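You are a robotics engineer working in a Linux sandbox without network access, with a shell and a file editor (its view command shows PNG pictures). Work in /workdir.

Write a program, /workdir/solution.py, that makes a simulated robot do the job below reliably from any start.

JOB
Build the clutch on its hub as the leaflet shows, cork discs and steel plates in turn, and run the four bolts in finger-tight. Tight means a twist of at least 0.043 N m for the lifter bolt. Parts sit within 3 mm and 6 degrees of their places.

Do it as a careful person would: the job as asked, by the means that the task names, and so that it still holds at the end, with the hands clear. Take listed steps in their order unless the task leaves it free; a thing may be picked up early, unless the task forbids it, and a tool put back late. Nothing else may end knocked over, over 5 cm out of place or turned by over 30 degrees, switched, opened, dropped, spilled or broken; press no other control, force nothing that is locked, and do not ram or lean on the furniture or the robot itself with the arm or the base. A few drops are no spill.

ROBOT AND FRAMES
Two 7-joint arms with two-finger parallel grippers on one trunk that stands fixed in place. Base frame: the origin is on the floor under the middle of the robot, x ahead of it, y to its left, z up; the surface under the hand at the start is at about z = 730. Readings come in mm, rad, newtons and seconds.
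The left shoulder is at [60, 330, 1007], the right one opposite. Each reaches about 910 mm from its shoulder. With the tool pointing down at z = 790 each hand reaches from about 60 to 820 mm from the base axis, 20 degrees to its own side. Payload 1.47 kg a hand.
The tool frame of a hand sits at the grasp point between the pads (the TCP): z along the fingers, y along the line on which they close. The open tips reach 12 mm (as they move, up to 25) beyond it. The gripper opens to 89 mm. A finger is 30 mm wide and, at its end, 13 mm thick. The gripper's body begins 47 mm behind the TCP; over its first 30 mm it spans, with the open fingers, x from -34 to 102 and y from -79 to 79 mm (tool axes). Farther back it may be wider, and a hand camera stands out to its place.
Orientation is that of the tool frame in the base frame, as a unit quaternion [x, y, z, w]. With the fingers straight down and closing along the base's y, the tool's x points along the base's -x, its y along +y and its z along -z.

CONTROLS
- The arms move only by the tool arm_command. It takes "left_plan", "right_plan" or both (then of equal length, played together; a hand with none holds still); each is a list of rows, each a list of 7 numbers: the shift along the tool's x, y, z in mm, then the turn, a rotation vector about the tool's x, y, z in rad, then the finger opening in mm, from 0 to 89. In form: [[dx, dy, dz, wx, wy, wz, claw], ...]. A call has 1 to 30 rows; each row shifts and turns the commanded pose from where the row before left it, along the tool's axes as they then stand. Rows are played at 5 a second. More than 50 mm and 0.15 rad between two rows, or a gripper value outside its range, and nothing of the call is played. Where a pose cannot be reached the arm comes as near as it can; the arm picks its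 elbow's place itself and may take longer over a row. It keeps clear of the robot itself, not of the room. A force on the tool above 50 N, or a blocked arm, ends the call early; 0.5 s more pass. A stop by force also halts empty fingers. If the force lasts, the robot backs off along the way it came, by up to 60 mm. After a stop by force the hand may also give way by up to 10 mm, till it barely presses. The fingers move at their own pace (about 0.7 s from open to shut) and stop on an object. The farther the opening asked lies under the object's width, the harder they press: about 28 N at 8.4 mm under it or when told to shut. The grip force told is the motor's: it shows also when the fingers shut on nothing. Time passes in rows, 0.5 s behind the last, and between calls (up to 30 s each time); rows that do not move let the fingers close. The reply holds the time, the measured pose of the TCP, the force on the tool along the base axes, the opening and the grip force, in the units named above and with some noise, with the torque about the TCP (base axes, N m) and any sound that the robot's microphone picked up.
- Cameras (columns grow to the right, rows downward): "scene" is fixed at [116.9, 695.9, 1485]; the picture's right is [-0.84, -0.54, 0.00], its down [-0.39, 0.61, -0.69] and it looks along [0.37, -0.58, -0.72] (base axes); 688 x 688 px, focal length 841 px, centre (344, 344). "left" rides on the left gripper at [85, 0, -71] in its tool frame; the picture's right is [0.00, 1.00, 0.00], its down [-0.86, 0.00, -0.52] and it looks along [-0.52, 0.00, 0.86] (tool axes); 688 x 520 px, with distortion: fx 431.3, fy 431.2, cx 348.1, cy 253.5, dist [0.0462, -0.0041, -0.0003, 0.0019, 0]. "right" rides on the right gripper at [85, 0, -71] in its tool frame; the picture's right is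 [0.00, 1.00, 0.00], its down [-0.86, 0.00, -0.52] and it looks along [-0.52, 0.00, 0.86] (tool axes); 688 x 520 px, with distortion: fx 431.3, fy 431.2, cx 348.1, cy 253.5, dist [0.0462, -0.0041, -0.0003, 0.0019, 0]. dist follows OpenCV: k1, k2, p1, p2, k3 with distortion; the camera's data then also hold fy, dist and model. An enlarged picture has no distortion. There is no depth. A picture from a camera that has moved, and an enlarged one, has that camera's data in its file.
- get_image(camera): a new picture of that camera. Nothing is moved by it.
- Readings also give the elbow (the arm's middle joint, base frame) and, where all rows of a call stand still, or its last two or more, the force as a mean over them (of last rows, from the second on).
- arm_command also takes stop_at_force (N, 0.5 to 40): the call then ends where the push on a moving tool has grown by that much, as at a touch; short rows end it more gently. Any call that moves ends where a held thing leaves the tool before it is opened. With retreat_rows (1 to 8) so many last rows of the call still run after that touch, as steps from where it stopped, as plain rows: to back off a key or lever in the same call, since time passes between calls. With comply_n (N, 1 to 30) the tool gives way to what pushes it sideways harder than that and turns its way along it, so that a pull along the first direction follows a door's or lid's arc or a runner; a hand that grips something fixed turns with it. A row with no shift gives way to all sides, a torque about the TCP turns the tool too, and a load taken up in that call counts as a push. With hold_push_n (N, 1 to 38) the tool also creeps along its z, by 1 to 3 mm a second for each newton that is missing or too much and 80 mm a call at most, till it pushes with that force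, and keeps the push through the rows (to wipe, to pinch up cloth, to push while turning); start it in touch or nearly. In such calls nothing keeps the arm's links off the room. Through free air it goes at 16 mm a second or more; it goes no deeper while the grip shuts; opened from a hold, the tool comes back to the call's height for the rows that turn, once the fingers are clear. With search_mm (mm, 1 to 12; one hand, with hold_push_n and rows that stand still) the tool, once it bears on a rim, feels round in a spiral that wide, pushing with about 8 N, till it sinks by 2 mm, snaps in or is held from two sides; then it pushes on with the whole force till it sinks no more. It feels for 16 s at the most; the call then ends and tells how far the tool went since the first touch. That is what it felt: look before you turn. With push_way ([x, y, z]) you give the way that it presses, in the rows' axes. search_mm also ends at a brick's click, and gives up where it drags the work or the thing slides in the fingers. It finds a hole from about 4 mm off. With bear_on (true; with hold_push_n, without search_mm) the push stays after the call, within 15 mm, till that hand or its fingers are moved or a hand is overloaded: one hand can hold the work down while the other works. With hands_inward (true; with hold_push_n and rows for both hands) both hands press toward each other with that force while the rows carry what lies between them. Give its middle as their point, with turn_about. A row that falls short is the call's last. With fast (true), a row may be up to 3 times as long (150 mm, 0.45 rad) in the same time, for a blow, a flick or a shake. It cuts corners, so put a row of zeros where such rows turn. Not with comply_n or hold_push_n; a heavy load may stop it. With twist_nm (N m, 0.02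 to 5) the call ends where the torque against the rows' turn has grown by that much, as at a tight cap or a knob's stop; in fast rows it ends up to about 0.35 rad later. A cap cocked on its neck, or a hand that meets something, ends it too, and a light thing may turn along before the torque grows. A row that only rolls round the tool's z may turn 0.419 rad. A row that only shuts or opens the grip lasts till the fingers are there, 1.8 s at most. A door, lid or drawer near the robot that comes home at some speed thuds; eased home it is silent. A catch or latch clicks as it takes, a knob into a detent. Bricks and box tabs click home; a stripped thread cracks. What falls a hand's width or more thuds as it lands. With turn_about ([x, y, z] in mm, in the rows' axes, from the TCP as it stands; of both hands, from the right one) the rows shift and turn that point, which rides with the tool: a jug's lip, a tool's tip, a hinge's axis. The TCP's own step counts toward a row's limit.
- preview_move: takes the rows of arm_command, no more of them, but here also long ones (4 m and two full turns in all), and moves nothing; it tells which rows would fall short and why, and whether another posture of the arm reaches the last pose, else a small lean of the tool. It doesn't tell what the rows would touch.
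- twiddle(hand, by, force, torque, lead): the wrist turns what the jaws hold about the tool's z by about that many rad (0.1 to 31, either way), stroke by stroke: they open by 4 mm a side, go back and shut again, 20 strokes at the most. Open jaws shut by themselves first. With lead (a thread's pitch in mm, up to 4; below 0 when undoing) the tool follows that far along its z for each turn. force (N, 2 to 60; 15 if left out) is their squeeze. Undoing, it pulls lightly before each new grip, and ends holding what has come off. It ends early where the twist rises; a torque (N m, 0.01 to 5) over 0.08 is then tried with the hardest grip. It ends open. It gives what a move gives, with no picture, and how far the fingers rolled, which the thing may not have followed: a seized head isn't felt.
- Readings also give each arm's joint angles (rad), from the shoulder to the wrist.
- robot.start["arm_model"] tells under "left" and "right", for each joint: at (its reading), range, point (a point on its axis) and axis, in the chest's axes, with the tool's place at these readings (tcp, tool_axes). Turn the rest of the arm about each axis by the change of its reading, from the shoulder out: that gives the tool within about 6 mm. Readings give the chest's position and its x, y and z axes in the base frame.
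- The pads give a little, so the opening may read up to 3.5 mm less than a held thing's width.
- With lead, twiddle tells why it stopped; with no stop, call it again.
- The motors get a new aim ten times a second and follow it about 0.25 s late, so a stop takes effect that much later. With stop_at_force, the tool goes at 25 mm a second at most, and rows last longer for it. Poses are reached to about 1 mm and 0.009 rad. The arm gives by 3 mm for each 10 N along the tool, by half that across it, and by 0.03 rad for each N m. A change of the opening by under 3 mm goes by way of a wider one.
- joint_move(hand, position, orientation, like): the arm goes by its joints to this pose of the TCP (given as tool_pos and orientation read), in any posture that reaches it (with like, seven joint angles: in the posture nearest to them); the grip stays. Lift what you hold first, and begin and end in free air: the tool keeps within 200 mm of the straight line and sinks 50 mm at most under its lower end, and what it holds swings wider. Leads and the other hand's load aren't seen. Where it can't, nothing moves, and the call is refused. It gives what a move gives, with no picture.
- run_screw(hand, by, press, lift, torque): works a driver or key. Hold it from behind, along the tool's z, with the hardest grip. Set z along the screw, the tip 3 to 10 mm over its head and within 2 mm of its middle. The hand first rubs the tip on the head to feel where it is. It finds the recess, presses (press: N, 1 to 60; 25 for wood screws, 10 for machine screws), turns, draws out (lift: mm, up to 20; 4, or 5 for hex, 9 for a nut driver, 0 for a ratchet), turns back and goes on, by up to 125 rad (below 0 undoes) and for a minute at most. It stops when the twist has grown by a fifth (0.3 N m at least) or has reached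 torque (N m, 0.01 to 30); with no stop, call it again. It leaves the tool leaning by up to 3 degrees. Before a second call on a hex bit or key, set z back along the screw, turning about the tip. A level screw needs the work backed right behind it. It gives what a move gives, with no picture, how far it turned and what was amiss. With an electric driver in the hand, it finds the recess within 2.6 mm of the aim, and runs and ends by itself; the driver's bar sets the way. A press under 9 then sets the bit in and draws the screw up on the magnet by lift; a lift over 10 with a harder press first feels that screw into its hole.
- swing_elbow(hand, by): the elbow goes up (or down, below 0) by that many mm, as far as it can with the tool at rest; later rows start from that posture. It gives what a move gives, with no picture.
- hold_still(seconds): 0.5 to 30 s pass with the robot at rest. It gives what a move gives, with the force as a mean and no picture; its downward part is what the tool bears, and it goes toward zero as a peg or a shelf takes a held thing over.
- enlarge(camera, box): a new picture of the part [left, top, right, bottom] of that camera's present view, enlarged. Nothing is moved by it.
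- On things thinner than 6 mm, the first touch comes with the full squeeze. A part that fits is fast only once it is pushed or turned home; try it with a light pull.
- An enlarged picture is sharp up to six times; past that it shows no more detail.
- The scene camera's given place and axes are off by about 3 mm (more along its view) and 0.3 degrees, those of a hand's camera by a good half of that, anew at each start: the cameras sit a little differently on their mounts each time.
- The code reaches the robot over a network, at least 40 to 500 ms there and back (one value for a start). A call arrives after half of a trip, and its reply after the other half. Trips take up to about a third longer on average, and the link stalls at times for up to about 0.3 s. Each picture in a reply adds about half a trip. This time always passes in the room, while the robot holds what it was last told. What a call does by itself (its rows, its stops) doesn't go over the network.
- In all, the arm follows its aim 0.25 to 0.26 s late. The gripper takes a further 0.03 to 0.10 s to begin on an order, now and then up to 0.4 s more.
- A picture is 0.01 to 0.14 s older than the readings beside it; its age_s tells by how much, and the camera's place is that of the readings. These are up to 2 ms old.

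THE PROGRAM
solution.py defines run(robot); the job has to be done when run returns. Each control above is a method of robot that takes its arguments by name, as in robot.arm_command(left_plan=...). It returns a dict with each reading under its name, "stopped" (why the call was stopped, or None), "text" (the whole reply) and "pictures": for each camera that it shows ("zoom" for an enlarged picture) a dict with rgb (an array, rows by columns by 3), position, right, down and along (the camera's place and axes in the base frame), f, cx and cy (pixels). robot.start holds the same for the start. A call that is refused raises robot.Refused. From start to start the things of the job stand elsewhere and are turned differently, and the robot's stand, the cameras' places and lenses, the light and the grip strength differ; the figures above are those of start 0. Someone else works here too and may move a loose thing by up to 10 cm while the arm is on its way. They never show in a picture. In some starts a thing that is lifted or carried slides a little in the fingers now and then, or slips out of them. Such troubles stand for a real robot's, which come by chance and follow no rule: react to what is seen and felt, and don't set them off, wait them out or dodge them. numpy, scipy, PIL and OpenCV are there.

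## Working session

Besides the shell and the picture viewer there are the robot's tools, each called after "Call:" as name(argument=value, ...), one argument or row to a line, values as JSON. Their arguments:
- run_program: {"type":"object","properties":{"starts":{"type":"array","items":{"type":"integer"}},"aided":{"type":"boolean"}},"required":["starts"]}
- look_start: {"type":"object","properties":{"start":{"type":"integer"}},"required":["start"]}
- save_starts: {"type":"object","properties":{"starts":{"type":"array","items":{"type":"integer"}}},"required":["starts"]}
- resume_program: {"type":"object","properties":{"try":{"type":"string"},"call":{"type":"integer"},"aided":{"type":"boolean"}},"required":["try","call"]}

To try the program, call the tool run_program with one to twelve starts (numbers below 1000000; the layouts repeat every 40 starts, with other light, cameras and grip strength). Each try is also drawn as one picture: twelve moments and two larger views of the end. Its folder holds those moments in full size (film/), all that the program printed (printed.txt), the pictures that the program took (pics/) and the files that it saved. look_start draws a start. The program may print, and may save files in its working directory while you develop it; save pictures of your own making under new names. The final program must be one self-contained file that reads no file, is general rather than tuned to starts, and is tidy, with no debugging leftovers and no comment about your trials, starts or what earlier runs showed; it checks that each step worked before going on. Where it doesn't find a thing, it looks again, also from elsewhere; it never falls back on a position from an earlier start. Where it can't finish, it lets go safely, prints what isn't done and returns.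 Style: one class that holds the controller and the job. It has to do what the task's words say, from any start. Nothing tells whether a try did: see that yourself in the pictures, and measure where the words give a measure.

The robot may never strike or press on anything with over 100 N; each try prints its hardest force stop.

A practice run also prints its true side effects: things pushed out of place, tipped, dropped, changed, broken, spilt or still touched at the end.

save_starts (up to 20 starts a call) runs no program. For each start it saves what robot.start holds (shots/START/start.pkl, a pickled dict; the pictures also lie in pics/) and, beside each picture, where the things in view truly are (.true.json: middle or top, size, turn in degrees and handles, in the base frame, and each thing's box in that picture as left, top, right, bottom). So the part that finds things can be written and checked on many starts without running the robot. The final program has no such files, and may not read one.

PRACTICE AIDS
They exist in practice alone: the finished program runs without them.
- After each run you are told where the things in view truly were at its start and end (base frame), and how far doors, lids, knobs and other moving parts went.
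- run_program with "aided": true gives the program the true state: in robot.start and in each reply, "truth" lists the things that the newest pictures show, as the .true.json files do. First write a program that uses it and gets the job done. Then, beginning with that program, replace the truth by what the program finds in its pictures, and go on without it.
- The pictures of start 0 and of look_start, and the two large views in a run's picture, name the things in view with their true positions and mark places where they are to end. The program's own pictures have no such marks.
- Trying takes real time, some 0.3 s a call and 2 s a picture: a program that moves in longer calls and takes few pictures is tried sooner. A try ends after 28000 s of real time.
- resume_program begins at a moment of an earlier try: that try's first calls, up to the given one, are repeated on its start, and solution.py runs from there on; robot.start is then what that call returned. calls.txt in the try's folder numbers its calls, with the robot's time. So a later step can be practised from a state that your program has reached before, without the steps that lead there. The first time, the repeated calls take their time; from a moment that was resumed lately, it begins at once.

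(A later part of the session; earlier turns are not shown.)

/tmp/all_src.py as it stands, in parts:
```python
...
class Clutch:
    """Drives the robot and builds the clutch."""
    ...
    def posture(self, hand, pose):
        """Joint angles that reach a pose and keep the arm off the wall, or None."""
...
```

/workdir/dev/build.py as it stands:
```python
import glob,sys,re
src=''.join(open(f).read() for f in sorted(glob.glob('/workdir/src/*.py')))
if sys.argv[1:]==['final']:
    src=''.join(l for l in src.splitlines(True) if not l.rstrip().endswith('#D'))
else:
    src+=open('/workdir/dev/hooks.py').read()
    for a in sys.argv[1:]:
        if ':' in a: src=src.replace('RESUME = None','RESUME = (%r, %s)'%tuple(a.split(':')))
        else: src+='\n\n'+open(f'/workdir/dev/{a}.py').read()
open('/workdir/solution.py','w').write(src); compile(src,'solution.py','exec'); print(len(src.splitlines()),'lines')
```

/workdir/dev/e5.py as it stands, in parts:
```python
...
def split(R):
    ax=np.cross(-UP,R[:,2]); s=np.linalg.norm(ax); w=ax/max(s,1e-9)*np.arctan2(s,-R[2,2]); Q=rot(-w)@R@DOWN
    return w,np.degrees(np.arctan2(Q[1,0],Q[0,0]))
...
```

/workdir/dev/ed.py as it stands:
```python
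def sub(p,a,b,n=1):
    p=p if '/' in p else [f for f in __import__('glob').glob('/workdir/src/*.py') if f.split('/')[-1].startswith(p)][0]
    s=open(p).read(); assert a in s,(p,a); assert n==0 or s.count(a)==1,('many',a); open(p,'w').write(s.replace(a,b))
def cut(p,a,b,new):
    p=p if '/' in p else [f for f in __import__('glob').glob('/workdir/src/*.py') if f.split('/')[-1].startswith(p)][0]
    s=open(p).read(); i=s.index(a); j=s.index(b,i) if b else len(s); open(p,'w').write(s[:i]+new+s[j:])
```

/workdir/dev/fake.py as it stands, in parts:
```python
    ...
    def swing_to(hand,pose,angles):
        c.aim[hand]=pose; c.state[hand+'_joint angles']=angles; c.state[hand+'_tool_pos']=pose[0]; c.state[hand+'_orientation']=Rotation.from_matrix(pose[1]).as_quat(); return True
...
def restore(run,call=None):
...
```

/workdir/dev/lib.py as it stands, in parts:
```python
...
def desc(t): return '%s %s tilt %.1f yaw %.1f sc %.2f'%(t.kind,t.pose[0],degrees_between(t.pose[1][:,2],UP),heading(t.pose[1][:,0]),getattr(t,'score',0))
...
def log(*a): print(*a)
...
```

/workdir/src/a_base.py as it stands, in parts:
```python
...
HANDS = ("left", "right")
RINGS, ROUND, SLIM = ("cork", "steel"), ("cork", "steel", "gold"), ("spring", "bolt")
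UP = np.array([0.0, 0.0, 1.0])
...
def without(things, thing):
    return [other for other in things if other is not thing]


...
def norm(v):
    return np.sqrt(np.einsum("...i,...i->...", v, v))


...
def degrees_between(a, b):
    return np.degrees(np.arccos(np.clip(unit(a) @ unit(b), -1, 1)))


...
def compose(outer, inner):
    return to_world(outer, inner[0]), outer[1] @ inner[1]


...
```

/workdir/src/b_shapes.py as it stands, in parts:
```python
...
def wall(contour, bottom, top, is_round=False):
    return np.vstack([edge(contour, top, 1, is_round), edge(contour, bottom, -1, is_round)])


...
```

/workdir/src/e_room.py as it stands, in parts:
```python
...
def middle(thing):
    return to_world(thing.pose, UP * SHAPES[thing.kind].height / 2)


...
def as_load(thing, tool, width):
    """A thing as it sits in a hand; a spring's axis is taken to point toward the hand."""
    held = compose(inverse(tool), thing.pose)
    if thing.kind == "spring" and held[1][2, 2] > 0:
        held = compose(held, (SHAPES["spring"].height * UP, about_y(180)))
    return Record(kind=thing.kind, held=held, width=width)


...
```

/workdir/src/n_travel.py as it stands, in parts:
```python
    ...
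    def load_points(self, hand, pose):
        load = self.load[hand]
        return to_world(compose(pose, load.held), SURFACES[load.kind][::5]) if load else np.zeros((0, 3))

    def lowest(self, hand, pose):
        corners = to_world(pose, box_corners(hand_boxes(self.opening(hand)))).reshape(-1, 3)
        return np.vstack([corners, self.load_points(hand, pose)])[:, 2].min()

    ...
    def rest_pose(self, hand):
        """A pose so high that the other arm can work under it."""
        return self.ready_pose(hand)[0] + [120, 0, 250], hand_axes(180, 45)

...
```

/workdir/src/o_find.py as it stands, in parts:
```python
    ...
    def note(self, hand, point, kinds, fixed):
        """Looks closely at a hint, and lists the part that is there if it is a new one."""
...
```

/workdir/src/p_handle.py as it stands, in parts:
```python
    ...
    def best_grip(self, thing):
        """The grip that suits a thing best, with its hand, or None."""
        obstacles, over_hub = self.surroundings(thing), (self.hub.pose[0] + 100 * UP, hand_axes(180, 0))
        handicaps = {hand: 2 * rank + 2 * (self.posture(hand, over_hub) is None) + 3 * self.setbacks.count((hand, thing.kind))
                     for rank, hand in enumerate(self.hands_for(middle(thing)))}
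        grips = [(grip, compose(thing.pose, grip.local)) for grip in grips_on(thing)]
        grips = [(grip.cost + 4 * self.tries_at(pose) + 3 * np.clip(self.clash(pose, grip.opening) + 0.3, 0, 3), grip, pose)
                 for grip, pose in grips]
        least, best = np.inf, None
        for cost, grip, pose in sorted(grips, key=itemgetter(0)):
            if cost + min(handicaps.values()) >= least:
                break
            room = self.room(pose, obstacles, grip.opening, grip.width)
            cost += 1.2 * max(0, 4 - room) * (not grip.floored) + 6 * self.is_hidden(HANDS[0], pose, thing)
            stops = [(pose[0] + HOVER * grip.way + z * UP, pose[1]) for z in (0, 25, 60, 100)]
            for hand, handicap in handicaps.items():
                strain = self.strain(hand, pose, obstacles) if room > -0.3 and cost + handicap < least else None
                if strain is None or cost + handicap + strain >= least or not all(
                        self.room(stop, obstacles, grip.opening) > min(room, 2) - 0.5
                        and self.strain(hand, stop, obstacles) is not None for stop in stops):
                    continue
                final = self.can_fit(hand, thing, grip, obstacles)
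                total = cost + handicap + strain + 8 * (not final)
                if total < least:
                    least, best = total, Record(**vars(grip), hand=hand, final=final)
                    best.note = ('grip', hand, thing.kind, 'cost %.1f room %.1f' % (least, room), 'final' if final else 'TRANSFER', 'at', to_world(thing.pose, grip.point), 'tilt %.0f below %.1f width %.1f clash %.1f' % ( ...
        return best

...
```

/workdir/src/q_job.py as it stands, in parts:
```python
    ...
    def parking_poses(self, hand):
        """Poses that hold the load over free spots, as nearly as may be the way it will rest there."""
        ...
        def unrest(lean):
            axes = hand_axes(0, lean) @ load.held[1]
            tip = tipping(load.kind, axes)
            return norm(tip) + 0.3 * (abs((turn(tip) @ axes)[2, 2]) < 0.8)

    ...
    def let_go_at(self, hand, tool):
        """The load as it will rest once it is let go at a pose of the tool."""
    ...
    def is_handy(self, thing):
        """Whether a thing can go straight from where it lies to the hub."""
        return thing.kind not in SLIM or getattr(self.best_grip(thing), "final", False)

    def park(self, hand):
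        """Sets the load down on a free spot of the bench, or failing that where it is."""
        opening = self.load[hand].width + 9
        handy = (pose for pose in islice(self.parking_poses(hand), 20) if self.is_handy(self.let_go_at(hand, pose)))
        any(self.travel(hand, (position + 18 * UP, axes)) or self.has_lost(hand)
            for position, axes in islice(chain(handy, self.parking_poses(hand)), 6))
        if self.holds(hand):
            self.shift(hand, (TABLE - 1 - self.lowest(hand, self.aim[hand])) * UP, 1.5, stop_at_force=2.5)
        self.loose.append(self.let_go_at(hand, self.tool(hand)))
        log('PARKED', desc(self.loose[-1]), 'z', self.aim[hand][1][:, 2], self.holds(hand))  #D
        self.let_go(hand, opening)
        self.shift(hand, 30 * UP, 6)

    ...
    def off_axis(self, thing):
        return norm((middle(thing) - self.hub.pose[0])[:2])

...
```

```bash
cd /workdir/dev; cat > off1.py <<'EOF'
from fake import *
import re
def step_call(run,n):
    for l in open(f'/workdir/runs/{run}/log.txt'):
        if f'STEP {n} ' in l: return int(l[1:].split('/')[0])
runs=sys.argv[1:]
for run in runs:
    c=restore(run,step_call(run,0))
    for h in HANDS: c.swing_to(h,c.rest_pose(h),c.posture(h,c.rest_pose(h)))
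    print('==',run,c.hub.pose[0])
    for t in list(c.loose):
        if t.kind in ROUND: continue
        if c.off_axis(t)>66 and t.pose[1][2,2]>0.8: continue
        t0=time.time(); g=c.best_grip(t); dt=time.time()-t0
        print(' ',t.kind,(middle(t)-c.hub.pose[0]).round(),'r%.0f'%c.off_axis(t),'tilt %.0f'%degrees_between(t.pose[1][:,2],UP),'%.1fs'%dt, None if g is None else ' '.join(str(x) for x in g.note[1:2]+g.note[3:5]+g.note[8:]))
        if g and (not g.final or c.off_axis(t)<66):
            pose=compose(t.pose,g.local); h=g.hand
            c.load[h]=as_load(t,pose,g.width); up=(pose[0]+26*UP,pose[1]); c.swing_to(h,up,c.posture(h,up)); c.state[h+'_opening']=g.width
            keep=c.loose; c.loose=without(c.loose,t); t0=time.time()
            for k,p in enumerate(islice(c.parking_poses(h),20)):
                th=c.let_go_at(h,p); g2=c.best_grip(th)
                if g2 and g2.final: break
            print('      park #%d'%k,(th.pose[0]-c.hub.pose[0]).round(),'tilt held %.0f rest %.0f'%(degrees_between((p[1]@c.load[h].held[1])[:,2],UP),degrees_between(th.pose[1][:,2],UP)),'z',p[1][:,2],'drop %.1f'%(c.load_points(h,p)[:,2].min()-c.lowest(h,p)),'%.1fs'%(time.time()-t0),None if g2 is None else ' '.join(str(x) for x in g2.note[1:2]+g2.note[3:5]+g2.note[8:]))
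            c.loose=keep; c.load[h]=None; c.swing_to(h,c.rest_pose(h),c.posture(h,c.rest_pose(h)))
EOF
(python3 off1.py 060_start4{1,2,3,6,8,9} 060_start5{2,3,5} 060_start6{0,1,3} > /tmp/a.txt 2>&1 &  python3 off1.py 058_start{44,47,50,51,54,56,57,58,59,62,64} > /tmp/b.txt 2>&1; wait); cat /tmp/a.txt /tmp/b.txt | cut -c1-200
```

```text
== 060_start41 [530.19 -25.27 738.  ]
  spring [ 80. -52.  -2.] r95 tilt 90 0.4s right cost 9.0 room 10.3 TRANSFER z [ 0.  0. -1.]
      park #0 [  68. -143.    6.] tilt held 90 rest 90 z [-0.  0. -1.] drop 0.0 1.5s left cost 12.4 room 10.1 final z [ 0.79  0.   -0.62]
  spring [-22.  40.  13.] r45 tilt 1 1.4s None
  bolt [-11. -32.  15.] r34 tilt 180 1.3s None
== 060_start42 [529.99 -25.13 738.  ]
  spring [79. -8. -0.] r80 tilt 87 0.2s right cost 9.0 room 9.4 TRANSFER z [ 0. -0. -1.]
      park #0 [164.  65.  -0.] tilt held 90 rest 90 z [ 0.    0.06 -1.  ] drop 0.0 1.1s right cost 3.1 room 7.1 final z [ 0.    0.79 -0.62]
  bolt [ 177. -112.    0.] r209 tilt 70 0.9s right cost 1.1 room 12.4 final z [-0.    0.79 -0.62]
== 060_start43 [379.85 -75.11 738.  ]
  bolt [ -38. -101.    4.] r108 tilt 180 7.0s right cost 8.3 room 13.6 TRANSFER z [ 0.  0. -1.]
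      park #0 [ 41. 292.   1.] tilt held 125 rest 72 z [ 0.71 -0.41 -0.57] drop 2.4 1.4s right cost 3.8 room 12.3 final z [-0.68  0.4  -0.62]
  bolt [ 19. -38.  13.] r43 tilt 2 1.5s None
== 060_start46 [529.91 -25.15 738.  ]
  spring [-7. 89.  0.] r89 tilt 91 0.8s left cost 1.8 room 8.7 final z [ 0.01 -0.79 -0.62]
  bolt [-24. -60.  11.] r65 tilt 1 0.8s right cost 4.0 room 7.6 final z [ 0.06  0.16 -0.98]
      park #0 [ -12. -127.   -8.] tilt held 0 rest 0 z [ 0.09  0.15 -0.98] drop 0.0 0.3s right cost 0.3 room 26.8 final z [ 0.13 -0.22 -0.97]
  spring [ 16. -35.  12.] r38 tilt 0 1.3s None
== 060_start48 [ 380.75 -124.7   738.  ]
  spring [80. -3. -1.] r81 tilt 90 0.4s right cost 9.0 room 11.3 TRANSFER z [ 0. -0. -1.]
      park #0 [  73. -123.   -0.] tilt held 90 rest 90 z [-0.  0. -1.] drop 0.0 1.5s left cost 3.3 room 10.7 final z [ 0.79  0.   -0.62]
  bolt [ 11. -47.  11.] r49 tilt 0 1.3s None
== 060_start49 [430.41 -25.23 738.  ]
  spring [80. 40.  0.] r89 tilt 90 0.5s left cost 8.9 room 4.9 TRANSFER z [ 0. -0. -1.]
      park #0 [168.  33.  -0.] tilt held 90 rest 90 z [-0. -0. -1.] drop 0.0 2.1s left cost 1.2 room 11.4 final z [ 0.39  0.68 -0.62]
  spring [-20.  34.  13.] r40 tilt 0 1.4s None
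  spring [20. 32. 14.] r38 tilt 1 1.4s None
  bolt [-55.  -5.  11.] r55 tilt 1 1.4s None
== 060_start52 [ 479.75 -175.13  738.  ]
  bolt [29. 39. 10.] r49 tilt 0 1.5s None
== 060_start53 [ 430.02 -125.3   738.  ]
  spring [246.  80.  -0.] r258 tilt 90 0.8s right cost 2.4 room 4.7 final z [ 0.79  0.01 -0.62]
  spring [-14. -35.  12.] r37 tilt 1 1.4s None
== 060_start55 [430.08 -25.12 738.  ]
== 060_start60 [ 329.95 -125.02  738.  ]
  bolt [ 36. -52.  10.] r63 tilt 1 0.5s right cost 2.6 room 2.1 final z [ 0.12 -0.21 -0.97]
      park #0 [  12. -139.   -2.] tilt held 0 rest 0 z [ 0.13 -0.22 -0.97] drop 0.0 0.4s right cost 0.9 room 42.4 final z [ 0.13 -0.22 -0.97]
  bolt [ 78. -73.  -2.] r107 tilt 73 0.4s right cost 9.0 room 10.8 TRANSFER z [-0.  0. -1.]
      park #0 [  12. -139.    1.] tilt held 72 rest 72 z [-0.02  0.   -1.  ] drop 0.0 1.1s left cost 4.3 room 24.3 final z [ 0.57  0.   -0.82]
  spring [77. 32. -1.] r83 tilt 90 1.9s left cost 4.6 room 9.3 final z [-0.71  0.01 -0.71]
== 060_start61 [530.15 -25.02 738.  ]
  spring [-37. -16.  13.] r40 tilt 0 1.5s None
== 060_start63 [429.72 -24.62 738.  ]
  bolt [-89.  32.   3.] r95 tilt 179 6.4s left cost 8.0 room 9.4 TRANSFER z [-0. -0. -1.]
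      park #0 [ 23. 145.   1.] tilt held 125 rest 72 z [ 0.71 -0.41 -0.57] drop 1.8 1.7s right cost 3.2 room 16.1 final z [-0.68  0.4  -0.62]
  bolt [104. -12.  -0.] r105 tilt 108 0.5s right cost 8.0 room 22.9 TRANSFER z [ 0.  0. -1.]
      park #1 [120.  33.  -5.] tilt held 72 rest 72 z [-0.29  0.5  -0.81] drop 6.3 1.8s right cost 3.3 room 9.9 final z [ 0.39 -0.68 -0.62]
== 058_start44 [429.9  -25.18 738.  ]
== 058_start47 [479.5  -74.71 738.  ]
  spring [21. 46. 11.] r51 tilt 1 1.6s None
== 058_start50 [380.18 -75.06 738.  ]
  spring [13. 37. 12.] r40 tilt 0 1.4s None
  spring [-46. -11.  12.] r47 tilt 0 1.6s None
== 058_start51 [380.   -75.19 738.  ]
  bolt [-42. 122.  -2.] r129 tilt 71 0.6s left cost 8.0 room 14.0 TRANSFER z [-0.  0. -1.]
      park #0 [122.  16.  -8.] tilt held 16 rest 0 z [-0.   -0.82 -0.57] drop 1.9 0.3s right cost 0.0 room 31.2 final z [ 0.25 -0.06 -0.97]
  spring [ 2. 40. 12.] r40 tilt 0 1.6s None
  bolt [ 14. -42.  13.] r44 tilt 2 1.4s None
== 058_start54 [ 429.81 -124.97  738.  ]
  spring [86.  2. -1.] r86 tilt 90 0.3s right cost 9.1 room 4.0 TRANSFER z [-0. -0. -1.]
      park #0 [168.   5.  -0.] tilt held 90 rest 90 z [-0.01  0.   -1.  ] drop 0.0 1.7s right cost 4.1 room 11.5 final z [ 0.71 -0.   -0.71]
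  spring [-44.  42.  11.] r60 tilt 1 1.6s right cost 4.6 room 3.5 final z [-0. -0. -1.]
      park #0 [  8. 149.  -8.] tilt held 0 rest 0 z [ 0.01 -0.01 -1.  ] drop 0.0 0.4s left cost 0.5 room 27.7 final z [-0.13 -0.48 -0.87]
  star [ 50. -20.   4.] r54 tilt 0 0.3s None
== 058_start56 [329.59 -24.7  738.  ]
  spring [ 113. -108.   -1.] r157 tilt 91 1.8s left cost 3.6 room 10.2 final z [-0.29 -0.73 -0.62]
  spring [-45.  14.  12.] r47 tilt 1 1.4s None
== 058_start57 [380.05 -74.7  738.  ]
  spring [-6. 43. 14.] r43 tilt 0 1.4s None
== 058_start58 [379.95 -74.68 738.  ]
== 058_start59 [480.11 -75.22 738.  ]
  spring [ 82. -56.  -1.] r99 tilt 90 0.4s right cost 9.0 room 12.1 TRANSFER z [-0. -0. -1.]
      park #0 [  22. -141.   -0.] tilt held 90 rest 90 z [-0.01  0.   -1.  ] drop 0.0 1.5s left cost 3.4 room 10.0 final z [ 0.79 -0.   -0.62]
  spring [ 23. -30.  11.] r38 tilt 0 1.5s None
== 058_start62 [379.64 -74.6  738.  ]
== 058_start64 [429.55 -24.65 738.  ]
  spring [-33. -38.  12.] r50 tilt 0 1.7s None
```

```bash
cd /workdir/dev; python3 - <<'EOF'
from ed import *
sub('q_job','return norm(tip) + 0.3 * (abs','return norm(tip) + 0.15 * (abs')
sub('q_job','''        """Whether a thing can go straight from where it lies to the hub."""
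        return thing.kind not in SLIM or getattr(self.best_grip(thing), "final", False)''','''        """Whether a thing can be taken with ease from where it lies straight to the hub."""
        return thing.kind not in SLIM or getattr(self.best_grip(thing), "total", np.inf) < 5''')
sub('q_job','islice(self.parking_poses(hand), 20)','islice(self.parking_poses(hand), 24)')
sub('p_handle','Record(**vars(grip), hand=hand, final=final)','Record(**vars(grip), hand=hand, final=final, total=total)')
EOF
cat > x8.py <<'EOF'
def _stop(self):
    log('CLEARED', self.state['t'], 'wall', wall())
    for t in sorted(self.loose, key=attrgetter('kind')):
        if t.kind not in ROUND: log('AFTER', middle(t) - self.hub.pose[0], desc(t))
    return 'test'
Clutch.follow_leaflet = _stop
WALL = 1500
EOF
cd ..; python3 dev/build.py x8
```

```text
2140 lines
```

Call:
run_program(
  starts=[81,83,86,87,88,89,90,91,92,94,95,98],
)

```text
start 81: the program ran to its end; ended at 575 s after 429 calls; force stops 0; side effects: none; picture: runs/062_start81/film.png
truly, at the start (base frame, mm): cork clutch disc middle [495.0, 381.0, 741.0], turned 31.0 degrees; steel clutch plate middle [439.0, -312.0, 739.0], turned -18.0 degrees; cork clutch disc middle [684.0, 368.0, 742.0], turned -111.0 degrees; steel clutch plate middle [727.0, -372.0, 740.0], turned -78.0 degrees; cork clutch disc middle [584.0, 283.0, 743.0], turned -70.0 degrees; steel clutch plate middle [439.0, -233.0, 739.0], turned -51.0 degrees; cork clutch disc middle [706.0, 202.0, 741.0], turned 146.0 degrees; gold pressure plate middle [556.0, -282.0, 749.0], turned -129.0 degrees; blue coil spring middle [611.0, -79.0, 738.0], turned 89.0 degrees; blue coil spring middle [510.0, 15.0, 749.0], turned -20.0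 degrees; blue coil spring middle [512.0, 72.0, 741.0], turned 9.0 degrees; blue coil spring middle [765.0, -208.0, 741.0], turned -126.0 degrees; star plate middle [454.0, 157.0, 747.0], turned -179.0 degrees; lifter bolt middle [418.0, -52.0, 741.0], turned 162.0 degrees; lifter bolt middle [555.0, 72.0, 741.0], turned 14.0 degrees; lifter bolt middle [428.0, -89.0, 741.0], turned 87.0 degrees
truly, at the end (base frame, mm): cork clutch disc middle [495.0, 381.0, 741.0], turned 31.0 degrees; steel clutch plate middle [439.0, -312.0, 739.0], turned -18.0 degrees; cork clutch disc middle [684.0, 368.0, 742.0], turned -111.0 degrees; steel clutch plate middle [727.0, -372.0, 740.0], turned -78.0 degrees; cork clutch disc middle [584.0, 283.0, 743.0], turned -70.0 degrees; steel clutch plate middle [439.0, -233.0, 739.0], turned -51.0 degrees; cork clutch disc middle [706.0, 202.0, 741.0], turned 146.0 degrees; gold pressure plate middle [556.0, -282.0, 749.0], turned -129.0 degrees; blue coil spring middle [611.0, -79.0, 738.0], turned 89.0 degrees; blue coil spring middle [549.0, 168.0, 746.0], turned 7.0 degrees; blue coil spring middle [512.0, 72.0, 741.0], turned 9.0 degrees; blue coil spring middle [765.0, -208.0, 741.0], turned -126.0 degrees; star plate middle [454.0, 157.0, 747.0], turned -179.0 degrees; lifter bolt middle [418.0, -52.0, 741.0], turned 162.0 degrees; lifter bolt middle [555.0, 72.0, 741.0], turned 14.0 degrees; lifter bolt middle [428.0, -89.0, 741.0], turned 87.0 degrees
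Not done: test.

start 83: the program ran to its end; ended at 116 s after 121 calls; force stops 0; side effects: none; picture: runs/062_start83/film.png
truly, at the start (base frame, mm): cork clutch disc middle [406.0, 358.0, 738.0], turned -126.0 degrees; steel clutch plate middle [344.0, 1.0, 737.0], turned 56.0 degrees; cork clutch disc middle [316.0, 153.0, 741.0], turned -10.0 degrees; steel clutch plate middle [555.0, -438.0, 741.0], turned 13.0 degrees; cork clutch disc middle [309.0, -21.0, 739.0], turned 81.0 degrees; steel clutch plate middle [376.0, -467.0, 740.0], turned -121.0 degrees; cork clutch disc middle [512.0, 123.0, 744.0], turned -49.0 degrees; gold pressure plate middle [384.0, -310.0, 749.0], turned -24.0 degrees; blue coil spring middle [468.0, -137.0, 741.0], turned 44.0 degrees; blue coil spring middle [626.0, -205.0, 741.0], turned 70.0 degrees; blue coil spring middle [619.0, 93.0, 741.0], turned -12.0 degrees; blue coil spring middle [539.0, -35.0, 747.0], turned -131.0 degrees; star plate middle [539.0, -254.0, 746.0], turned -4.0 degrees; lifter bolt middle [633.0, 200.0, 741.0], turned 17.0 degrees; lifter bolt middle [478.0, -48.0, 741.0], turned -142.0 degrees; lifter bolt middle [342.0, -176.0, 740.0], turned -57.0 degrees
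truly, at the end (base frame, mm): cork clutch disc middle [406.0, 358.0, 738.0], turned -126.0 degrees; steel clutch plate middle [344.0, 1.0, 737.0], turned 56.0 degrees; cork clutch disc middle [316.0, 153.0, 741.0], turned -10.0 degrees; steel clutch plate middle [555.0, -438.0, 741.0], turned 13.0 degrees; cork clutch disc middle [309.0, -21.0, 739.0], turned 81.0 degrees; steel clutch plate middle [376.0, -467.0, 740.0], turned -121.0 degrees; cork clutch disc middle [512.0, 123.0, 744.0], turned -49.0 degrees; gold pressure plate middle [384.0, -310.0, 749.0], turned -24.0 degrees; blue coil spring middle [468.0, -137.0, 741.0], turned 44.0 degrees; blue coil spring middle [626.0, -205.0, 741.0], turned 70.0 degrees; blue coil spring middle [619.0, 93.0, 741.0], turned -12.0 degrees; blue coil spring middle [539.0, -35.0, 747.0], turned -131.0 degrees; star plate middle [539.0, -254.0, 746.0], turned -4.0 degrees; lifter bolt middle [447.0, -101.0, 741.0], turned -30.0 degrees; lifter bolt middle [633.0, 200.0, 741.0], turned 17.0 degrees; lifter bolt middle [478.0, -48.0, 741.0], turned -142.0 degrees
Not done: test.

start 86: the program ran to its end; ended at 438 s after 291 calls; force stops 0; side effects: none; picture: runs/062_start86/film.png
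truly, at the start (base frame, mm): cork clutch disc middle [554.0, 251.0, 744.0], turned -32.0 degrees; steel clutch plate middle [602.0, -233.0, 744.0], turned -151.0 degrees; cork clutch disc middle [448.0, 148.0, 740.0], turned 36.0 degrees; steel clutch plate middle [679.0, -242.0, 745.0], turned 14.0 degrees; cork clutch disc middle [643.0, 384.0, 739.0], turned 126.0 degrees; steel clutch plate middle [735.0, -219.0, 742.0], turned 9.0 degrees; cork clutch disc middle [638.0, 129.0, 743.0], turned -134.0 degrees; gold pressure plate middle [724.0, -445.0, 745.0], turned 52.0 degrees; blue coil spring middle [602.0, -89.0, 741.0], turned -5.0 degrees; blue coil spring middle [546.0, -60.0, 749.0], turned 112.0 degrees; blue coil spring middle [522.0, 64.0, 738.0], turned -180.0 degrees; blue coil spring middle [766.0, -54.0, 747.0], turned -44.0 degrees; star plate middle [569.0, -276.0, 748.0], turned 64.0 degrees; lifter bolt middle [751.0, 63.0, 746.0], turned -104.0 degrees; lifter bolt middle [506.0, -85.0, 749.0], turned -131.0 degrees; lifter bolt middle [460.0, -117.0, 741.0], turned 76.0 degrees
truly, at the end (base frame, mm): cork clutch disc middle [554.0, 251.0, 744.0], turned -32.0 degrees; steel clutch plate middle [602.0, -233.0, 744.0], turned -151.0 degrees; cork clutch disc middle [448.0, 148.0, 740.0], turned 36.0 degrees; steel clutch plate middle [679.0, -242.0, 745.0], turned 14.0 degrees; cork clutch disc middle [643.0, 384.0, 739.0], turned 126.0 degrees; steel clutch plate middle [735.0, -219.0, 742.0], turned 9.0 degrees; cork clutch disc middle [638.0, 129.0, 743.0], turned -134.0 degrees; gold pressure plate middle [724.0, -445.0, 745.0], turned 52.0 degrees; blue coil spring middle [602.0, -89.0, 741.0], turned -5.0 degrees; blue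 coil spring middle [546.0, -60.0, 749.0], turned 112.0 degrees; blue coil spring middle [522.0, 64.0, 738.0], turned -180.0 degrees; blue coil spring middle [766.0, -54.0, 747.0], turned -44.0 degrees; star plate middle [569.0, -276.0, 748.0], turned 64.0 degrees; lifter bolt middle [751.0, 63.0, 746.0], turned -104.0 degrees; lifter bolt middle [518.0, -152.0, 741.0], turned -150.0 degrees; lifter bolt middle [460.0, -117.0, 741.0], turned 76.0 degrees
Not done: test.

start 87: the program ran to its end; ended at 320 s after 209 calls; force stops 0; side effects: none; picture: runs/062_start87/film.png
truly, at the start (base frame, mm): cork clutch disc middle [451.0, 362.0, 739.0], turned 120.0 degrees; steel clutch plate middle [404.0, -199.0, 738.0], turned 45.0 degrees; cork clutch disc middle [494.0, -188.0, 742.0], turned -138.0 degrees; steel clutch plate middle [508.0, -165.0, 744.0], turned -14.0 degrees; cork clutch disc middle [548.0, 189.0, 743.0], turned -120.0 degrees; steel clutch plate middle [628.0, -375.0, 743.0], turned -5.0 degrees; cork clutch disc middle [411.0, -9.0, 737.0], turned -93.0 degrees; gold pressure plate middle [408.0, -326.0, 747.0], turned 75.0 degrees; blue coil spring middle [738.0, 205.0, 741.0], turned -123.0 degrees; blue coil spring middle [500.0, -28.0, 749.0], turned 31.0 degrees; blue coil spring middle [501.0, 41.0, 741.0], turned 148.0 degrees; blue coil spring middle [558.0, 4.0, 741.0], turned 93.0 degrees; star plate middle [575.0, -470.0, 742.0], turned -169.0 degrees; lifter bolt middle [544.0, 45.0, 741.0], turned 150.0 degrees; lifter bolt middle [753.0, -166.0, 741.0], turned 125.0 degrees; lifter bolt middle [707.0, 120.0, 741.0], turned 148.0 degrees
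truly, at the end (base frame, mm): cork clutch disc middle [451.0, 362.0, 739.0], turned 120.0 degrees; steel clutch plate middle [404.0, -199.0, 738.0], turned 45.0 degrees; cork clutch disc middle [494.0, -188.0, 742.0], turned -138.0 degrees; steel clutch plate middle [508.0, -165.0, 744.0], turned -14.0 degrees; cork clutch disc middle [548.0, 189.0, 743.0], turned -120.0 degrees; steel clutch plate middle [628.0, -375.0, 743.0], turned -5.0 degrees; cork clutch disc middle [411.0, -9.0, 737.0], turned -93.0 degrees; gold pressure plate middle [408.0, -326.0, 747.0], turned 75.0 degrees; blue coil spring middle [738.0, 205.0, 741.0], turned -123.0 degrees; blue coil spring middle [500.0, -28.0, 749.0], turned 31.0 degrees; blue coil spring middle [501.0, 41.0, 741.0], turned 148.0 degrees; blue coil spring middle [558.0, 4.0, 741.0], turned 93.0 degrees; star plate middle [575.0, -470.0, 742.0], turned -169.0 degrees; lifter bolt middle [544.0, 45.0, 741.0], turned 150.0 degrees; lifter bolt middle [753.0, -166.0, 741.0], turned 125.0 degrees; lifter bolt middle [707.0, 120.0, 741.0], turned 148.0 degrees
Not done: test.

start 88: the program ran to its end; ended at 287 s after 200 calls; force stops 0; side effects: none; picture: runs/062_start88/film.png
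truly, at the start (base frame, mm): cork clutch disc middle [553.0, 146.0, 744.0], turned 45.0 degrees; steel clutch plate middle [293.0, -39.0, 738.0], turned 121.0 degrees; cork clutch disc middle [375.0, 208.0, 744.0], turned -26.0 degrees; steel clutch plate middle [340.0, -320.0, 744.0], turned 79.0 degrees; cork clutch disc middle [512.0, 266.0, 741.0], turned -45.0 degrees; steel clutch plate middle [533.0, -547.0, 738.0], turned 36.0 degrees; cork clutch disc middle [558.0, -3.0, 745.0], turned 33.0 degrees; gold pressure plate middle [370.0, -484.0, 749.0], turned -71.0 degrees; blue coil spring middle [462.0, -130.0, 738.0], turned -90.0 degrees; blue coil spring middle [627.0, -290.0, 741.0], turned 145.0 degrees; blue coil spring middle [289.0, -233.0, 741.0], turned 55.0 degrees; blue coil spring middle [607.0, -161.0, 747.0], turned -74.0 degrees; star plate middle [430.0, 9.0, 739.0], turned 110.0 degrees; lifter bolt middle [392.0, -172.0, 749.0], turned -9.0 degrees; lifter bolt middle [562.0, -106.0, 746.0], turned -135.0 degrees; lifter bolt middle [427.0, -48.0, 741.0], turned 133.0 degrees
truly, at the end (base frame, mm): cork clutch disc middle [553.0, 146.0, 744.0], turned 45.0 degrees; steel clutch plate middle [293.0, -39.0, 738.0], turned 121.0 degrees; cork clutch disc middle [375.0, 208.0, 744.0], turned -26.0 degrees; steel clutch plate middle [340.0, -320.0, 744.0], turned 79.0 degrees; cork clutch disc middle [512.0, 266.0, 741.0], turned -45.0 degrees; steel clutch plate middle [533.0, -547.0, 738.0], turned 36.0 degrees; cork clutch disc middle [558.0, -3.0, 745.0], turned 33.0 degrees; gold pressure plate middle [370.0, -484.0, 749.0], turned -71.0 degrees; blue coil spring middle [462.0, -130.0, 738.0], turned -90.0 degrees; blue coil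 spring middle [627.0, -290.0, 741.0], turned 145.0 degrees; blue coil spring middle [289.0, -233.0, 741.0], turned 55.0 degrees; blue coil spring middle [607.0, -161.0, 747.0], turned -74.0 degrees; star plate middle [430.0, 9.0, 739.0], turned 110.0 degrees; lifter bolt middle [447.0, -162.0, 740.0], turned -149.0 degrees; lifter bolt middle [562.0, -106.0, 746.0], turned -135.0 degrees; lifter bolt middle [427.0, -48.0, 741.0], turned 133.0 degrees
Not done: test.

start 89: the program ran to its end; ended at 381 s after 262 calls; force stops 6, the hardest at 50 N; side effects: none; picture: runs/062_start89/film.png
truly, at the start (base frame, mm): cork clutch disc middle [434.0, 156.0, 744.0], turned -90.0 degrees; steel clutch plate middle [393.0, -123.0, 740.0], turned 73.0 degrees; cork clutch disc middle [526.0, -100.0, 744.0], turned -179.0 degrees; steel clutch plate middle [456.0, -203.0, 744.0], turned 63.0 degrees; cork clutch disc middle [514.0, 403.0, 735.0], turned -53.0 degrees; steel clutch plate middle [585.0, -410.0, 741.0], turned -120.0 degrees; cork clutch disc middle [436.0, 302.0, 744.0], turned -134.0 degrees; gold pressure plate middle [413.0, -247.0, 751.0], turned 48.0 degrees; blue coil spring middle [507.0, 14.0, 738.0], turned -90.0 degrees; blue coil spring middle [447.0, 11.0, 749.0], turned 99.0 degrees; blue coil spring middle [408.0, 14.0, 749.0], turned 105.0 degrees; blue coil spring middle [703.0, 28.0, 741.0], turned -75.0 degrees; star plate middle [553.0, -445.0, 739.0], turned -147.0 degrees; lifter bolt middle [686.0, 244.0, 741.0], turned 126.0 degrees; lifter bolt middle [376.0, -30.0, 749.0], turned -103.0 degrees; lifter bolt middle [336.0, 3.0, 741.0], turned -140.0 degrees
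truly, at the end (base frame, mm): cork clutch disc middle [434.0, 156.0, 744.0], turned -90.0 degrees; steel clutch plate middle [393.0, -124.0, 740.0], turned 73.0 degrees; cork clutch disc middle [526.0, -100.0, 744.0], turned -179.0 degrees; steel clutch plate middle [456.0, -203.0, 744.0], turned 63.0 degrees; cork clutch disc middle [514.0, 403.0, 735.0], turned -53.0 degrees; steel clutch plate middle [585.0, -410.0, 741.0], turned -120.0 degrees; cork clutch disc middle [436.0, 302.0, 744.0], turned -134.0 degrees; gold pressure plate middle [413.0, -247.0, 751.0], turned 48.0 degrees; blue coil spring middle [507.0, 14.0, 738.0], turned -90.0 degrees; blue coil spring middle [507.0, -7.0, 738.0], turned 90.0 degrees; blue coil spring middle [600.0, 8.0, 747.0], turned 118.0 degrees; blue coil spring middle [703.0, 28.0, 741.0], turned -75.0 degrees; star plate middle [553.0, -445.0, 739.0], turned -147.0 degrees; lifter bolt middle [686.0, 244.0, 741.0], turned 126.0 degrees; lifter bolt middle [380.0, -63.0, 745.0], turned 165.0 degrees; lifter bolt middle [336.0, 3.0, 741.0], turned -140.0 degrees
Not done: test.

start 90: the program ran to its end; ended at 304 s after 198 calls; force stops 0; side effects: none; picture: runs/062_start90/film.png
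truly, at the start (base frame, mm): cork clutch disc middle [412.0, 331.0, 739.0], turned 160.0 degrees; steel clutch plate middle [303.0, -203.0, 743.0], turned 164.0 degrees; cork clutch disc middle [328.0, 69.0, 741.0], turned -18.0 degrees; steel clutch plate middle [343.0, -241.0, 740.0], turned 128.0 degrees; cork clutch disc middle [531.0, 346.0, 735.0], turned 150.0 degrees; steel clutch plate middle [331.0, -184.0, 742.0], turned -137.0 degrees; cork clutch disc middle [485.0, 187.0, 744.0], turned 1.0 degrees; gold pressure plate middle [409.0, -450.0, 749.0], turned 99.0 degrees; blue coil spring middle [635.0, 141.0, 741.0], turned 162.0 degrees; blue coil spring middle [335.0, -86.0, 749.0], turned -85.0 degrees; blue coil spring middle [654.0, -438.0, 741.0], turned -73.0 degrees; star plate middle [284.0, -270.0, 741.0], turned 75.0 degrees; lifter bolt middle [566.0, -100.0, 746.0], turned 79.0 degrees; lifter bolt middle [451.0, -171.0, 741.0], turned 76.0 degrees; lifter bolt middle [477.0, 13.0, 741.0], turned -144.0 degrees; lifter bolt middle [454.0, -119.0, 741.0], turned -99.0 degrees
truly, at the end (base frame, mm): cork clutch disc middle [412.0, 331.0, 739.0], turned 160.0 degrees; steel clutch plate middle [303.0, -203.0, 743.0], turned 164.0 degrees; cork clutch disc middle [328.0, 69.0, 741.0], turned -18.0 degrees; steel clutch plate middle [343.0, -241.0, 740.0], turned 128.0 degrees; cork clutch disc middle [531.0, 346.0, 735.0], turned 150.0 degrees; steel clutch plate middle [331.0, -184.0, 742.0], turned -137.0 degrees; cork clutch disc middle [485.0, 187.0, 744.0], turned 1.0 degrees; gold pressure plate middle [409.0, -450.0, 749.0], turned 99.0 degrees; blue coil spring middle [635.0, 141.0, 741.0], turned 162.0 degrees; blue coil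 spring middle [335.0, -86.0, 749.0], turned -85.0 degrees; blue coil spring middle [503.0, -57.0, 747.0], turned -33.0 degrees; blue coil spring middle [654.0, -438.0, 741.0], turned -73.0 degrees; star plate middle [284.0, -270.0, 741.0], turned 75.0 degrees; lifter bolt middle [566.0, -100.0, 746.0], turned 79.0 degrees; lifter bolt middle [451.0, -171.0, 741.0], turned 76.0 degrees; lifter bolt middle [477.0, 13.0, 741.0], turned -144.0 degrees
Not done: test.

start 91: the program ran to its end; ended at 276 s after 159 calls; force stops 0; side effects: none; picture: runs/062_start91/film.png
truly, at the start (base frame, mm): cork clutch disc middle [388.0, 379.0, 739.0], turned 6.0 degrees; steel clutch plate middle [291.0, -238.0, 738.0], turned 169.0 degrees; cork clutch disc middle [388.0, 125.0, 744.0], turned -157.0 degrees; steel clutch plate middle [551.0, -428.0, 744.0], turned -109.0 degrees; cork clutch disc middle [689.0, 218.0, 731.0], turned -93.0 degrees; steel clutch plate middle [310.0, -348.0, 738.0], turned -128.0 degrees; cork clutch disc middle [465.0, 263.0, 742.0], turned -168.0 degrees; gold pressure plate middle [416.0, -282.0, 749.0], turned -28.0 degrees; blue coil spring middle [382.0, -38.0, 749.0], turned -28.0 degrees; blue coil spring middle [429.0, -159.0, 741.0], turned 147.0 degrees; blue coil spring middle [639.0, -109.0, 741.0], turned -103.0 degrees; blue coil spring middle [627.0, 81.0, 741.0], turned 61.0 degrees; star plate middle [593.0, -239.0, 741.0], turned -10.0 degrees; lifter bolt middle [587.0, -20.0, 746.0], turned 134.0 degrees; lifter bolt middle [337.0, 45.0, 736.0], turned -11.0 degrees; ribbed drain board middle [448.0, -364.0, 736.0], turned -83.0 degrees
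truly, at the end (base frame, mm): cork clutch disc middle [388.0, 379.0, 739.0], turned 6.0 degrees; steel clutch plate middle [291.0, -238.0, 738.0], turned 169.0 degrees; cork clutch disc middle [388.0, 125.0, 744.0], turned -157.0 degrees; steel clutch plate middle [551.0, -428.0, 744.0], turned -109.0 degrees; cork clutch disc middle [689.0, 218.0, 731.0], turned -93.0 degrees; cork clutch disc middle [465.0, 263.0, 742.0], turned -168.0 degrees; gold pressure plate middle [416.0, -282.0, 749.0], turned -28.0 degrees; blue coil spring middle [502.0, 57.0, 741.0], turned -12.0 degrees; blue coil spring middle [429.0, -159.0, 741.0], turned 147.0 degrees; blue coil spring middle [639.0, -109.0, 741.0], turned -103.0 degrees; blue coil spring middle [627.0, 81.0, 741.0], turned 61.0 degrees; star plate middle [593.0, -239.0, 741.0], turned -10.0 degrees; lifter bolt middle [587.0, -20.0, 746.0], turned 134.0 degrees; lifter bolt middle [337.0, 45.0, 736.0], turned -11.0 degrees; lifter bolt middle [458.0, -88.0, 736.0], turned 148.0 degrees
Not done: test.

start 92: the program ran to its end; ended at 262 s after 159 calls; force stops 0; side effects: none; picture: runs/062_start92/film.png
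truly, at the start (base frame, mm): cork clutch disc middle [403.0, 189.0, 741.0], turned 101.0 degrees; steel clutch plate middle [636.0, -570.0, 744.0], turned -126.0 degrees; cork clutch disc middle [417.0, 47.0, 741.0], turned 10.0 degrees; steel clutch plate middle [398.0, -197.0, 740.0], turned -101.0 degrees; cork clutch disc middle [525.0, 171.0, 744.0], turned -41.0 degrees; steel clutch plate middle [396.0, -433.0, 738.0], turned -56.0 degrees; cork clutch disc middle [606.0, 37.0, 744.0], turned -51.0 degrees; gold pressure plate middle [432.0, -257.0, 750.0], turned 7.0 degrees; blue coil spring middle [769.0, 22.0, 741.0], turned -174.0 degrees; blue coil spring middle [671.0, -114.0, 747.0], turned 103.0 degrees; blue coil spring middle [750.0, -160.0, 741.0], turned -44.0 degrees; blue coil spring middle [532.0, -274.0, 741.0], turned -154.0 degrees; star plate middle [505.0, 11.0, 747.0], turned 167.0 degrees; lifter bolt middle [508.0, -135.0, 749.0], turned 139.0 degrees; lifter bolt middle [573.0, -227.0, 741.0], turned -144.0 degrees; lifter bolt middle [436.0, -73.0, 741.0], turned -31.0 degrees
truly, at the end (base frame, mm): cork clutch disc middle [403.0, 189.0, 741.0], turned 101.0 degrees; steel clutch plate middle [636.0, -570.0, 744.0], turned -126.0 degrees; cork clutch disc middle [417.0, 47.0, 741.0], turned 10.0 degrees; steel clutch plate middle [398.0, -197.0, 740.0], turned -101.0 degrees; cork clutch disc middle [525.0, 171.0, 744.0], turned -41.0 degrees; steel clutch plate middle [396.0, -433.0, 738.0], turned -56.0 degrees; cork clutch disc middle [606.0, 37.0, 744.0], turned -51.0 degrees; gold pressure plate middle [432.0, -257.0, 750.0], turned 7.0 degrees; blue coil spring middle [769.0, 22.0, 741.0], turned -174.0 degrees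; blue coil spring middle [671.0, -114.0, 747.0], turned 103.0 degrees; blue coil spring middle [750.0, -160.0, 741.0], turned -44.0 degrees; blue coil spring middle [532.0, -274.0, 741.0], turned -154.0 degrees; star plate middle [505.0, 11.0, 747.0], turned 167.0 degrees; lifter bolt middle [548.0, -154.0, 740.0], turned -15.0 degrees; lifter bolt middle [573.0, -227.0, 741.0], turned -144.0 degrees; lifter bolt middle [436.0, -73.0, 741.0], turned -31.0 degrees
Not done: test.

start 94: the program ran to its end; ended at 226 s after 151 calls; force stops 0; side effects: none; picture: runs/062_start94/film.png
truly, at the start (base frame, mm): cork clutch disc middle [457.0, 270.0, 744.0], turned 68.0 degrees; steel clutch plate middle [373.0, -418.0, 741.0], turned 43.0 degrees; cork clutch disc middle [501.0, 128.0, 744.0], turned 136.0 degrees; steel clutch plate middle [353.0, -327.0, 741.0], turned 12.0 degrees; cork clutch disc middle [624.0, 275.0, 742.0], turned 66.0 degrees; steel clutch plate middle [429.0, -241.0, 741.0], turned 137.0 degrees; cork clutch disc middle [624.0, 46.0, 740.0], turned 83.0 degrees; gold pressure plate middle [530.0, -389.0, 749.0], turned -41.0 degrees; blue coil spring middle [327.0, -64.0, 741.0], turned -120.0 degrees; blue coil spring middle [673.0, -320.0, 741.0], turned 27.0 degrees; blue coil spring middle [518.0, -125.0, 738.0], turned -90.0 degrees; blue coil spring middle [387.0, -84.0, 749.0], turned 82.0 degrees; star plate middle [481.0, -146.0, 742.0], turned 6.0 degrees; lifter bolt middle [654.0, -190.0, 746.0], turned 9.0 degrees; lifter bolt middle [583.0, -206.0, 746.0], turned -133.0 degrees; lifter bolt middle [442.0, -43.0, 741.0], turned -55.0 degrees
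truly, at the end (base frame, mm): cork clutch disc middle [457.0, 270.0, 744.0], turned 68.0 degrees; steel clutch plate middle [373.0, -418.0, 741.0], turned 43.0 degrees; cork clutch disc middle [501.0, 128.0, 744.0], turned 136.0 degrees; steel clutch plate middle [353.0, -327.0, 741.0], turned 12.0 degrees; cork clutch disc middle [624.0, 275.0, 742.0], turned 66.0 degrees; steel clutch plate middle [429.0, -241.0, 741.0], turned 137.0 degrees; cork clutch disc middle [624.0, 46.0, 740.0], turned 83.0 degrees; gold pressure plate middle [530.0, -389.0, 749.0], turned -41.0 degrees; blue coil spring middle [327.0, -64.0, 741.0], turned -120.0 degrees; blue coil spring middle [673.0, -320.0, 741.0], turned 27.0 degrees; blue coil spring middle [518.0, -125.0, 738.0], turned -90.0 degrees; blue coil spring middle [598.0, -104.0, 747.0], turned 37.0 degrees; star plate middle [481.0, -146.0, 742.0], turned 6.0 degrees; lifter bolt middle [654.0, -190.0, 746.0], turned 9.0 degrees; lifter bolt middle [583.0, -206.0, 746.0], turned -133.0 degrees; lifter bolt middle [442.0, -43.0, 741.0], turned -55.0 degrees
Not done: test.

start 95: the program ran to its end; ended at 326 s after 223 calls; force stops 0; side effects: none; picture: runs/062_start95/film.png
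truly, at the start (base frame, mm): cork clutch disc middle [450.0, 309.0, 744.0], turned -63.0 degrees; steel clutch plate middle [482.0, 104.0, 740.0], turned 14.0 degrees; cork clutch disc middle [453.0, 124.0, 742.0], turned 27.0 degrees; steel clutch plate middle [613.0, -345.0, 738.0], turned -49.0 degrees; cork clutch disc middle [614.0, 332.0, 742.0], turned 57.0 degrees; steel clutch plate middle [616.0, -263.0, 738.0], turned -109.0 degrees; cork clutch disc middle [631.0, 186.0, 741.0], turned -84.0 degrees; gold pressure plate middle [424.0, -305.0, 747.0], turned -11.0 degrees; blue coil spring middle [689.0, 89.0, 741.0], turned -8.0 degrees; blue coil spring middle [464.0, -136.0, 741.0], turned 70.0 degrees; blue coil spring middle [334.0, 37.0, 741.0], turned -45.0 degrees; blue coil spring middle [679.0, -102.0, 741.0], turned 74.0 degrees; star plate middle [337.0, -42.0, 734.0], turned -172.0 degrees; lifter bolt middle [319.0, 174.0, 741.0], turned 40.0 degrees; lifter bolt middle [631.0, -33.0, 746.0], turned 68.0 degrees; lifter bolt middle [649.0, 5.0, 746.0], turned -57.0 degrees
truly, at the end (base frame, mm): cork clutch disc middle [450.0, 309.0, 744.0], turned -63.0 degrees; steel clutch plate middle [482.0, 104.0, 740.0], turned 14.0 degrees; cork clutch disc middle [453.0, 124.0, 742.0], turned 27.0 degrees; steel clutch plate middle [613.0, -345.0, 738.0], turned -49.0 degrees; cork clutch disc middle [614.0, 332.0, 742.0], turned 57.0 degrees; steel clutch plate middle [616.0, -263.0, 738.0], turned -109.0 degrees; cork clutch disc middle [631.0, 186.0, 741.0], turned -84.0 degrees; gold pressure plate middle [424.0, -305.0, 747.0], turned -11.0 degrees; blue coil spring middle [689.0, 89.0, 741.0], turned -8.0 degrees; blue coil spring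 middle [464.0, -136.0, 741.0], turned 70.0 degrees; blue coil spring middle [334.0, 37.0, 741.0], turned -45.0 degrees; blue coil spring middle [679.0, -102.0, 741.0], turned 74.0 degrees; star plate middle [337.0, -42.0, 734.0], turned -172.0 degrees; lifter bolt middle [319.0, 174.0, 741.0], turned 40.0 degrees; lifter bolt middle [502.0, -65.0, 736.0], turned -157.0 degrees; lifter bolt middle [631.0, -33.0, 746.0], turned 68.0 degrees
Not done: test.

start 98: the program ran to its end; ended at 263 s after 121 calls; force stops 0; side effects: none; picture: runs/062_start98/film.png
truly, at the start (base frame, mm): cork clutch disc middle [308.0, 35.0, 740.0], turned 135.0 degrees; steel clutch plate middle [335.0, -365.0, 740.0], turned 82.0 degrees; cork clutch disc middle [342.0, 305.0, 744.0], turned 13.0 degrees; steel clutch plate middle [477.0, -462.0, 744.0], turned -146.0 degrees; cork clutch disc middle [401.0, 185.0, 743.0], turned -151.0 degrees; steel clutch plate middle [501.0, -401.0, 745.0], turned -33.0 degrees; cork clutch disc middle [534.0, 291.0, 744.0], turned -96.0 degrees; gold pressure plate middle [328.0, -281.0, 749.0], turned 148.0 degrees; blue coil spring middle [458.0, -12.0, 741.0], turned 126.0 degrees; blue coil spring middle [448.0, -157.0, 741.0], turned 9.0 degrees; blue coil spring middle [538.0, -98.0, 747.0], turned 97.0 degrees; blue coil spring middle [629.0, 97.0, 741.0], turned 4.0 degrees; star plate middle [495.0, -443.0, 751.0], turned -143.0 degrees; lifter bolt middle [635.0, 211.0, 741.0], turned -88.0 degrees; lifter bolt middle [424.0, 39.0, 741.0], turned -89.0 degrees; lifter bolt middle [633.0, -94.0, 741.0], turned 69.0 degrees
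truly, at the end (base frame, mm): cork clutch disc middle [308.0, 35.0, 740.0], turned 135.0 degrees; steel clutch plate middle [335.0, -365.0, 740.0], turned 82.0 degrees; cork clutch disc middle [342.0, 305.0, 744.0], turned 13.0 degrees; steel clutch plate middle [477.0, -462.0, 744.0], turned -146.0 degrees; cork clutch disc middle [401.0, 185.0, 743.0], turned -151.0 degrees; steel clutch plate middle [501.0, -401.0, 745.0], turned -33.0 degrees; cork clutch disc middle [534.0, 291.0, 744.0], turned -96.0 degrees; gold pressure plate middle [328.0, -281.0, 749.0], turned 148.0 degrees; blue coil spring middle [458.0, -12.0, 741.0], turned 126.0 degrees; blue coil spring middle [448.0, -157.0, 741.0], turned 9.0 degrees; blue coil spring middle [538.0, -98.0, 747.0], turned 97.0 degrees; blue coil spring middle [629.0, 97.0, 741.0], turned 4.0 degrees; star plate middle [495.0, -443.0, 751.0], turned -143.0 degrees; lifter bolt middle [635.0, 211.0, 741.0], turned -88.0 degrees; lifter bolt middle [424.0, 39.0, 741.0], turned -89.0 degrees; lifter bolt middle [633.0, -94.0, 741.0], turned 69.0 degrees
Not done: test.
```

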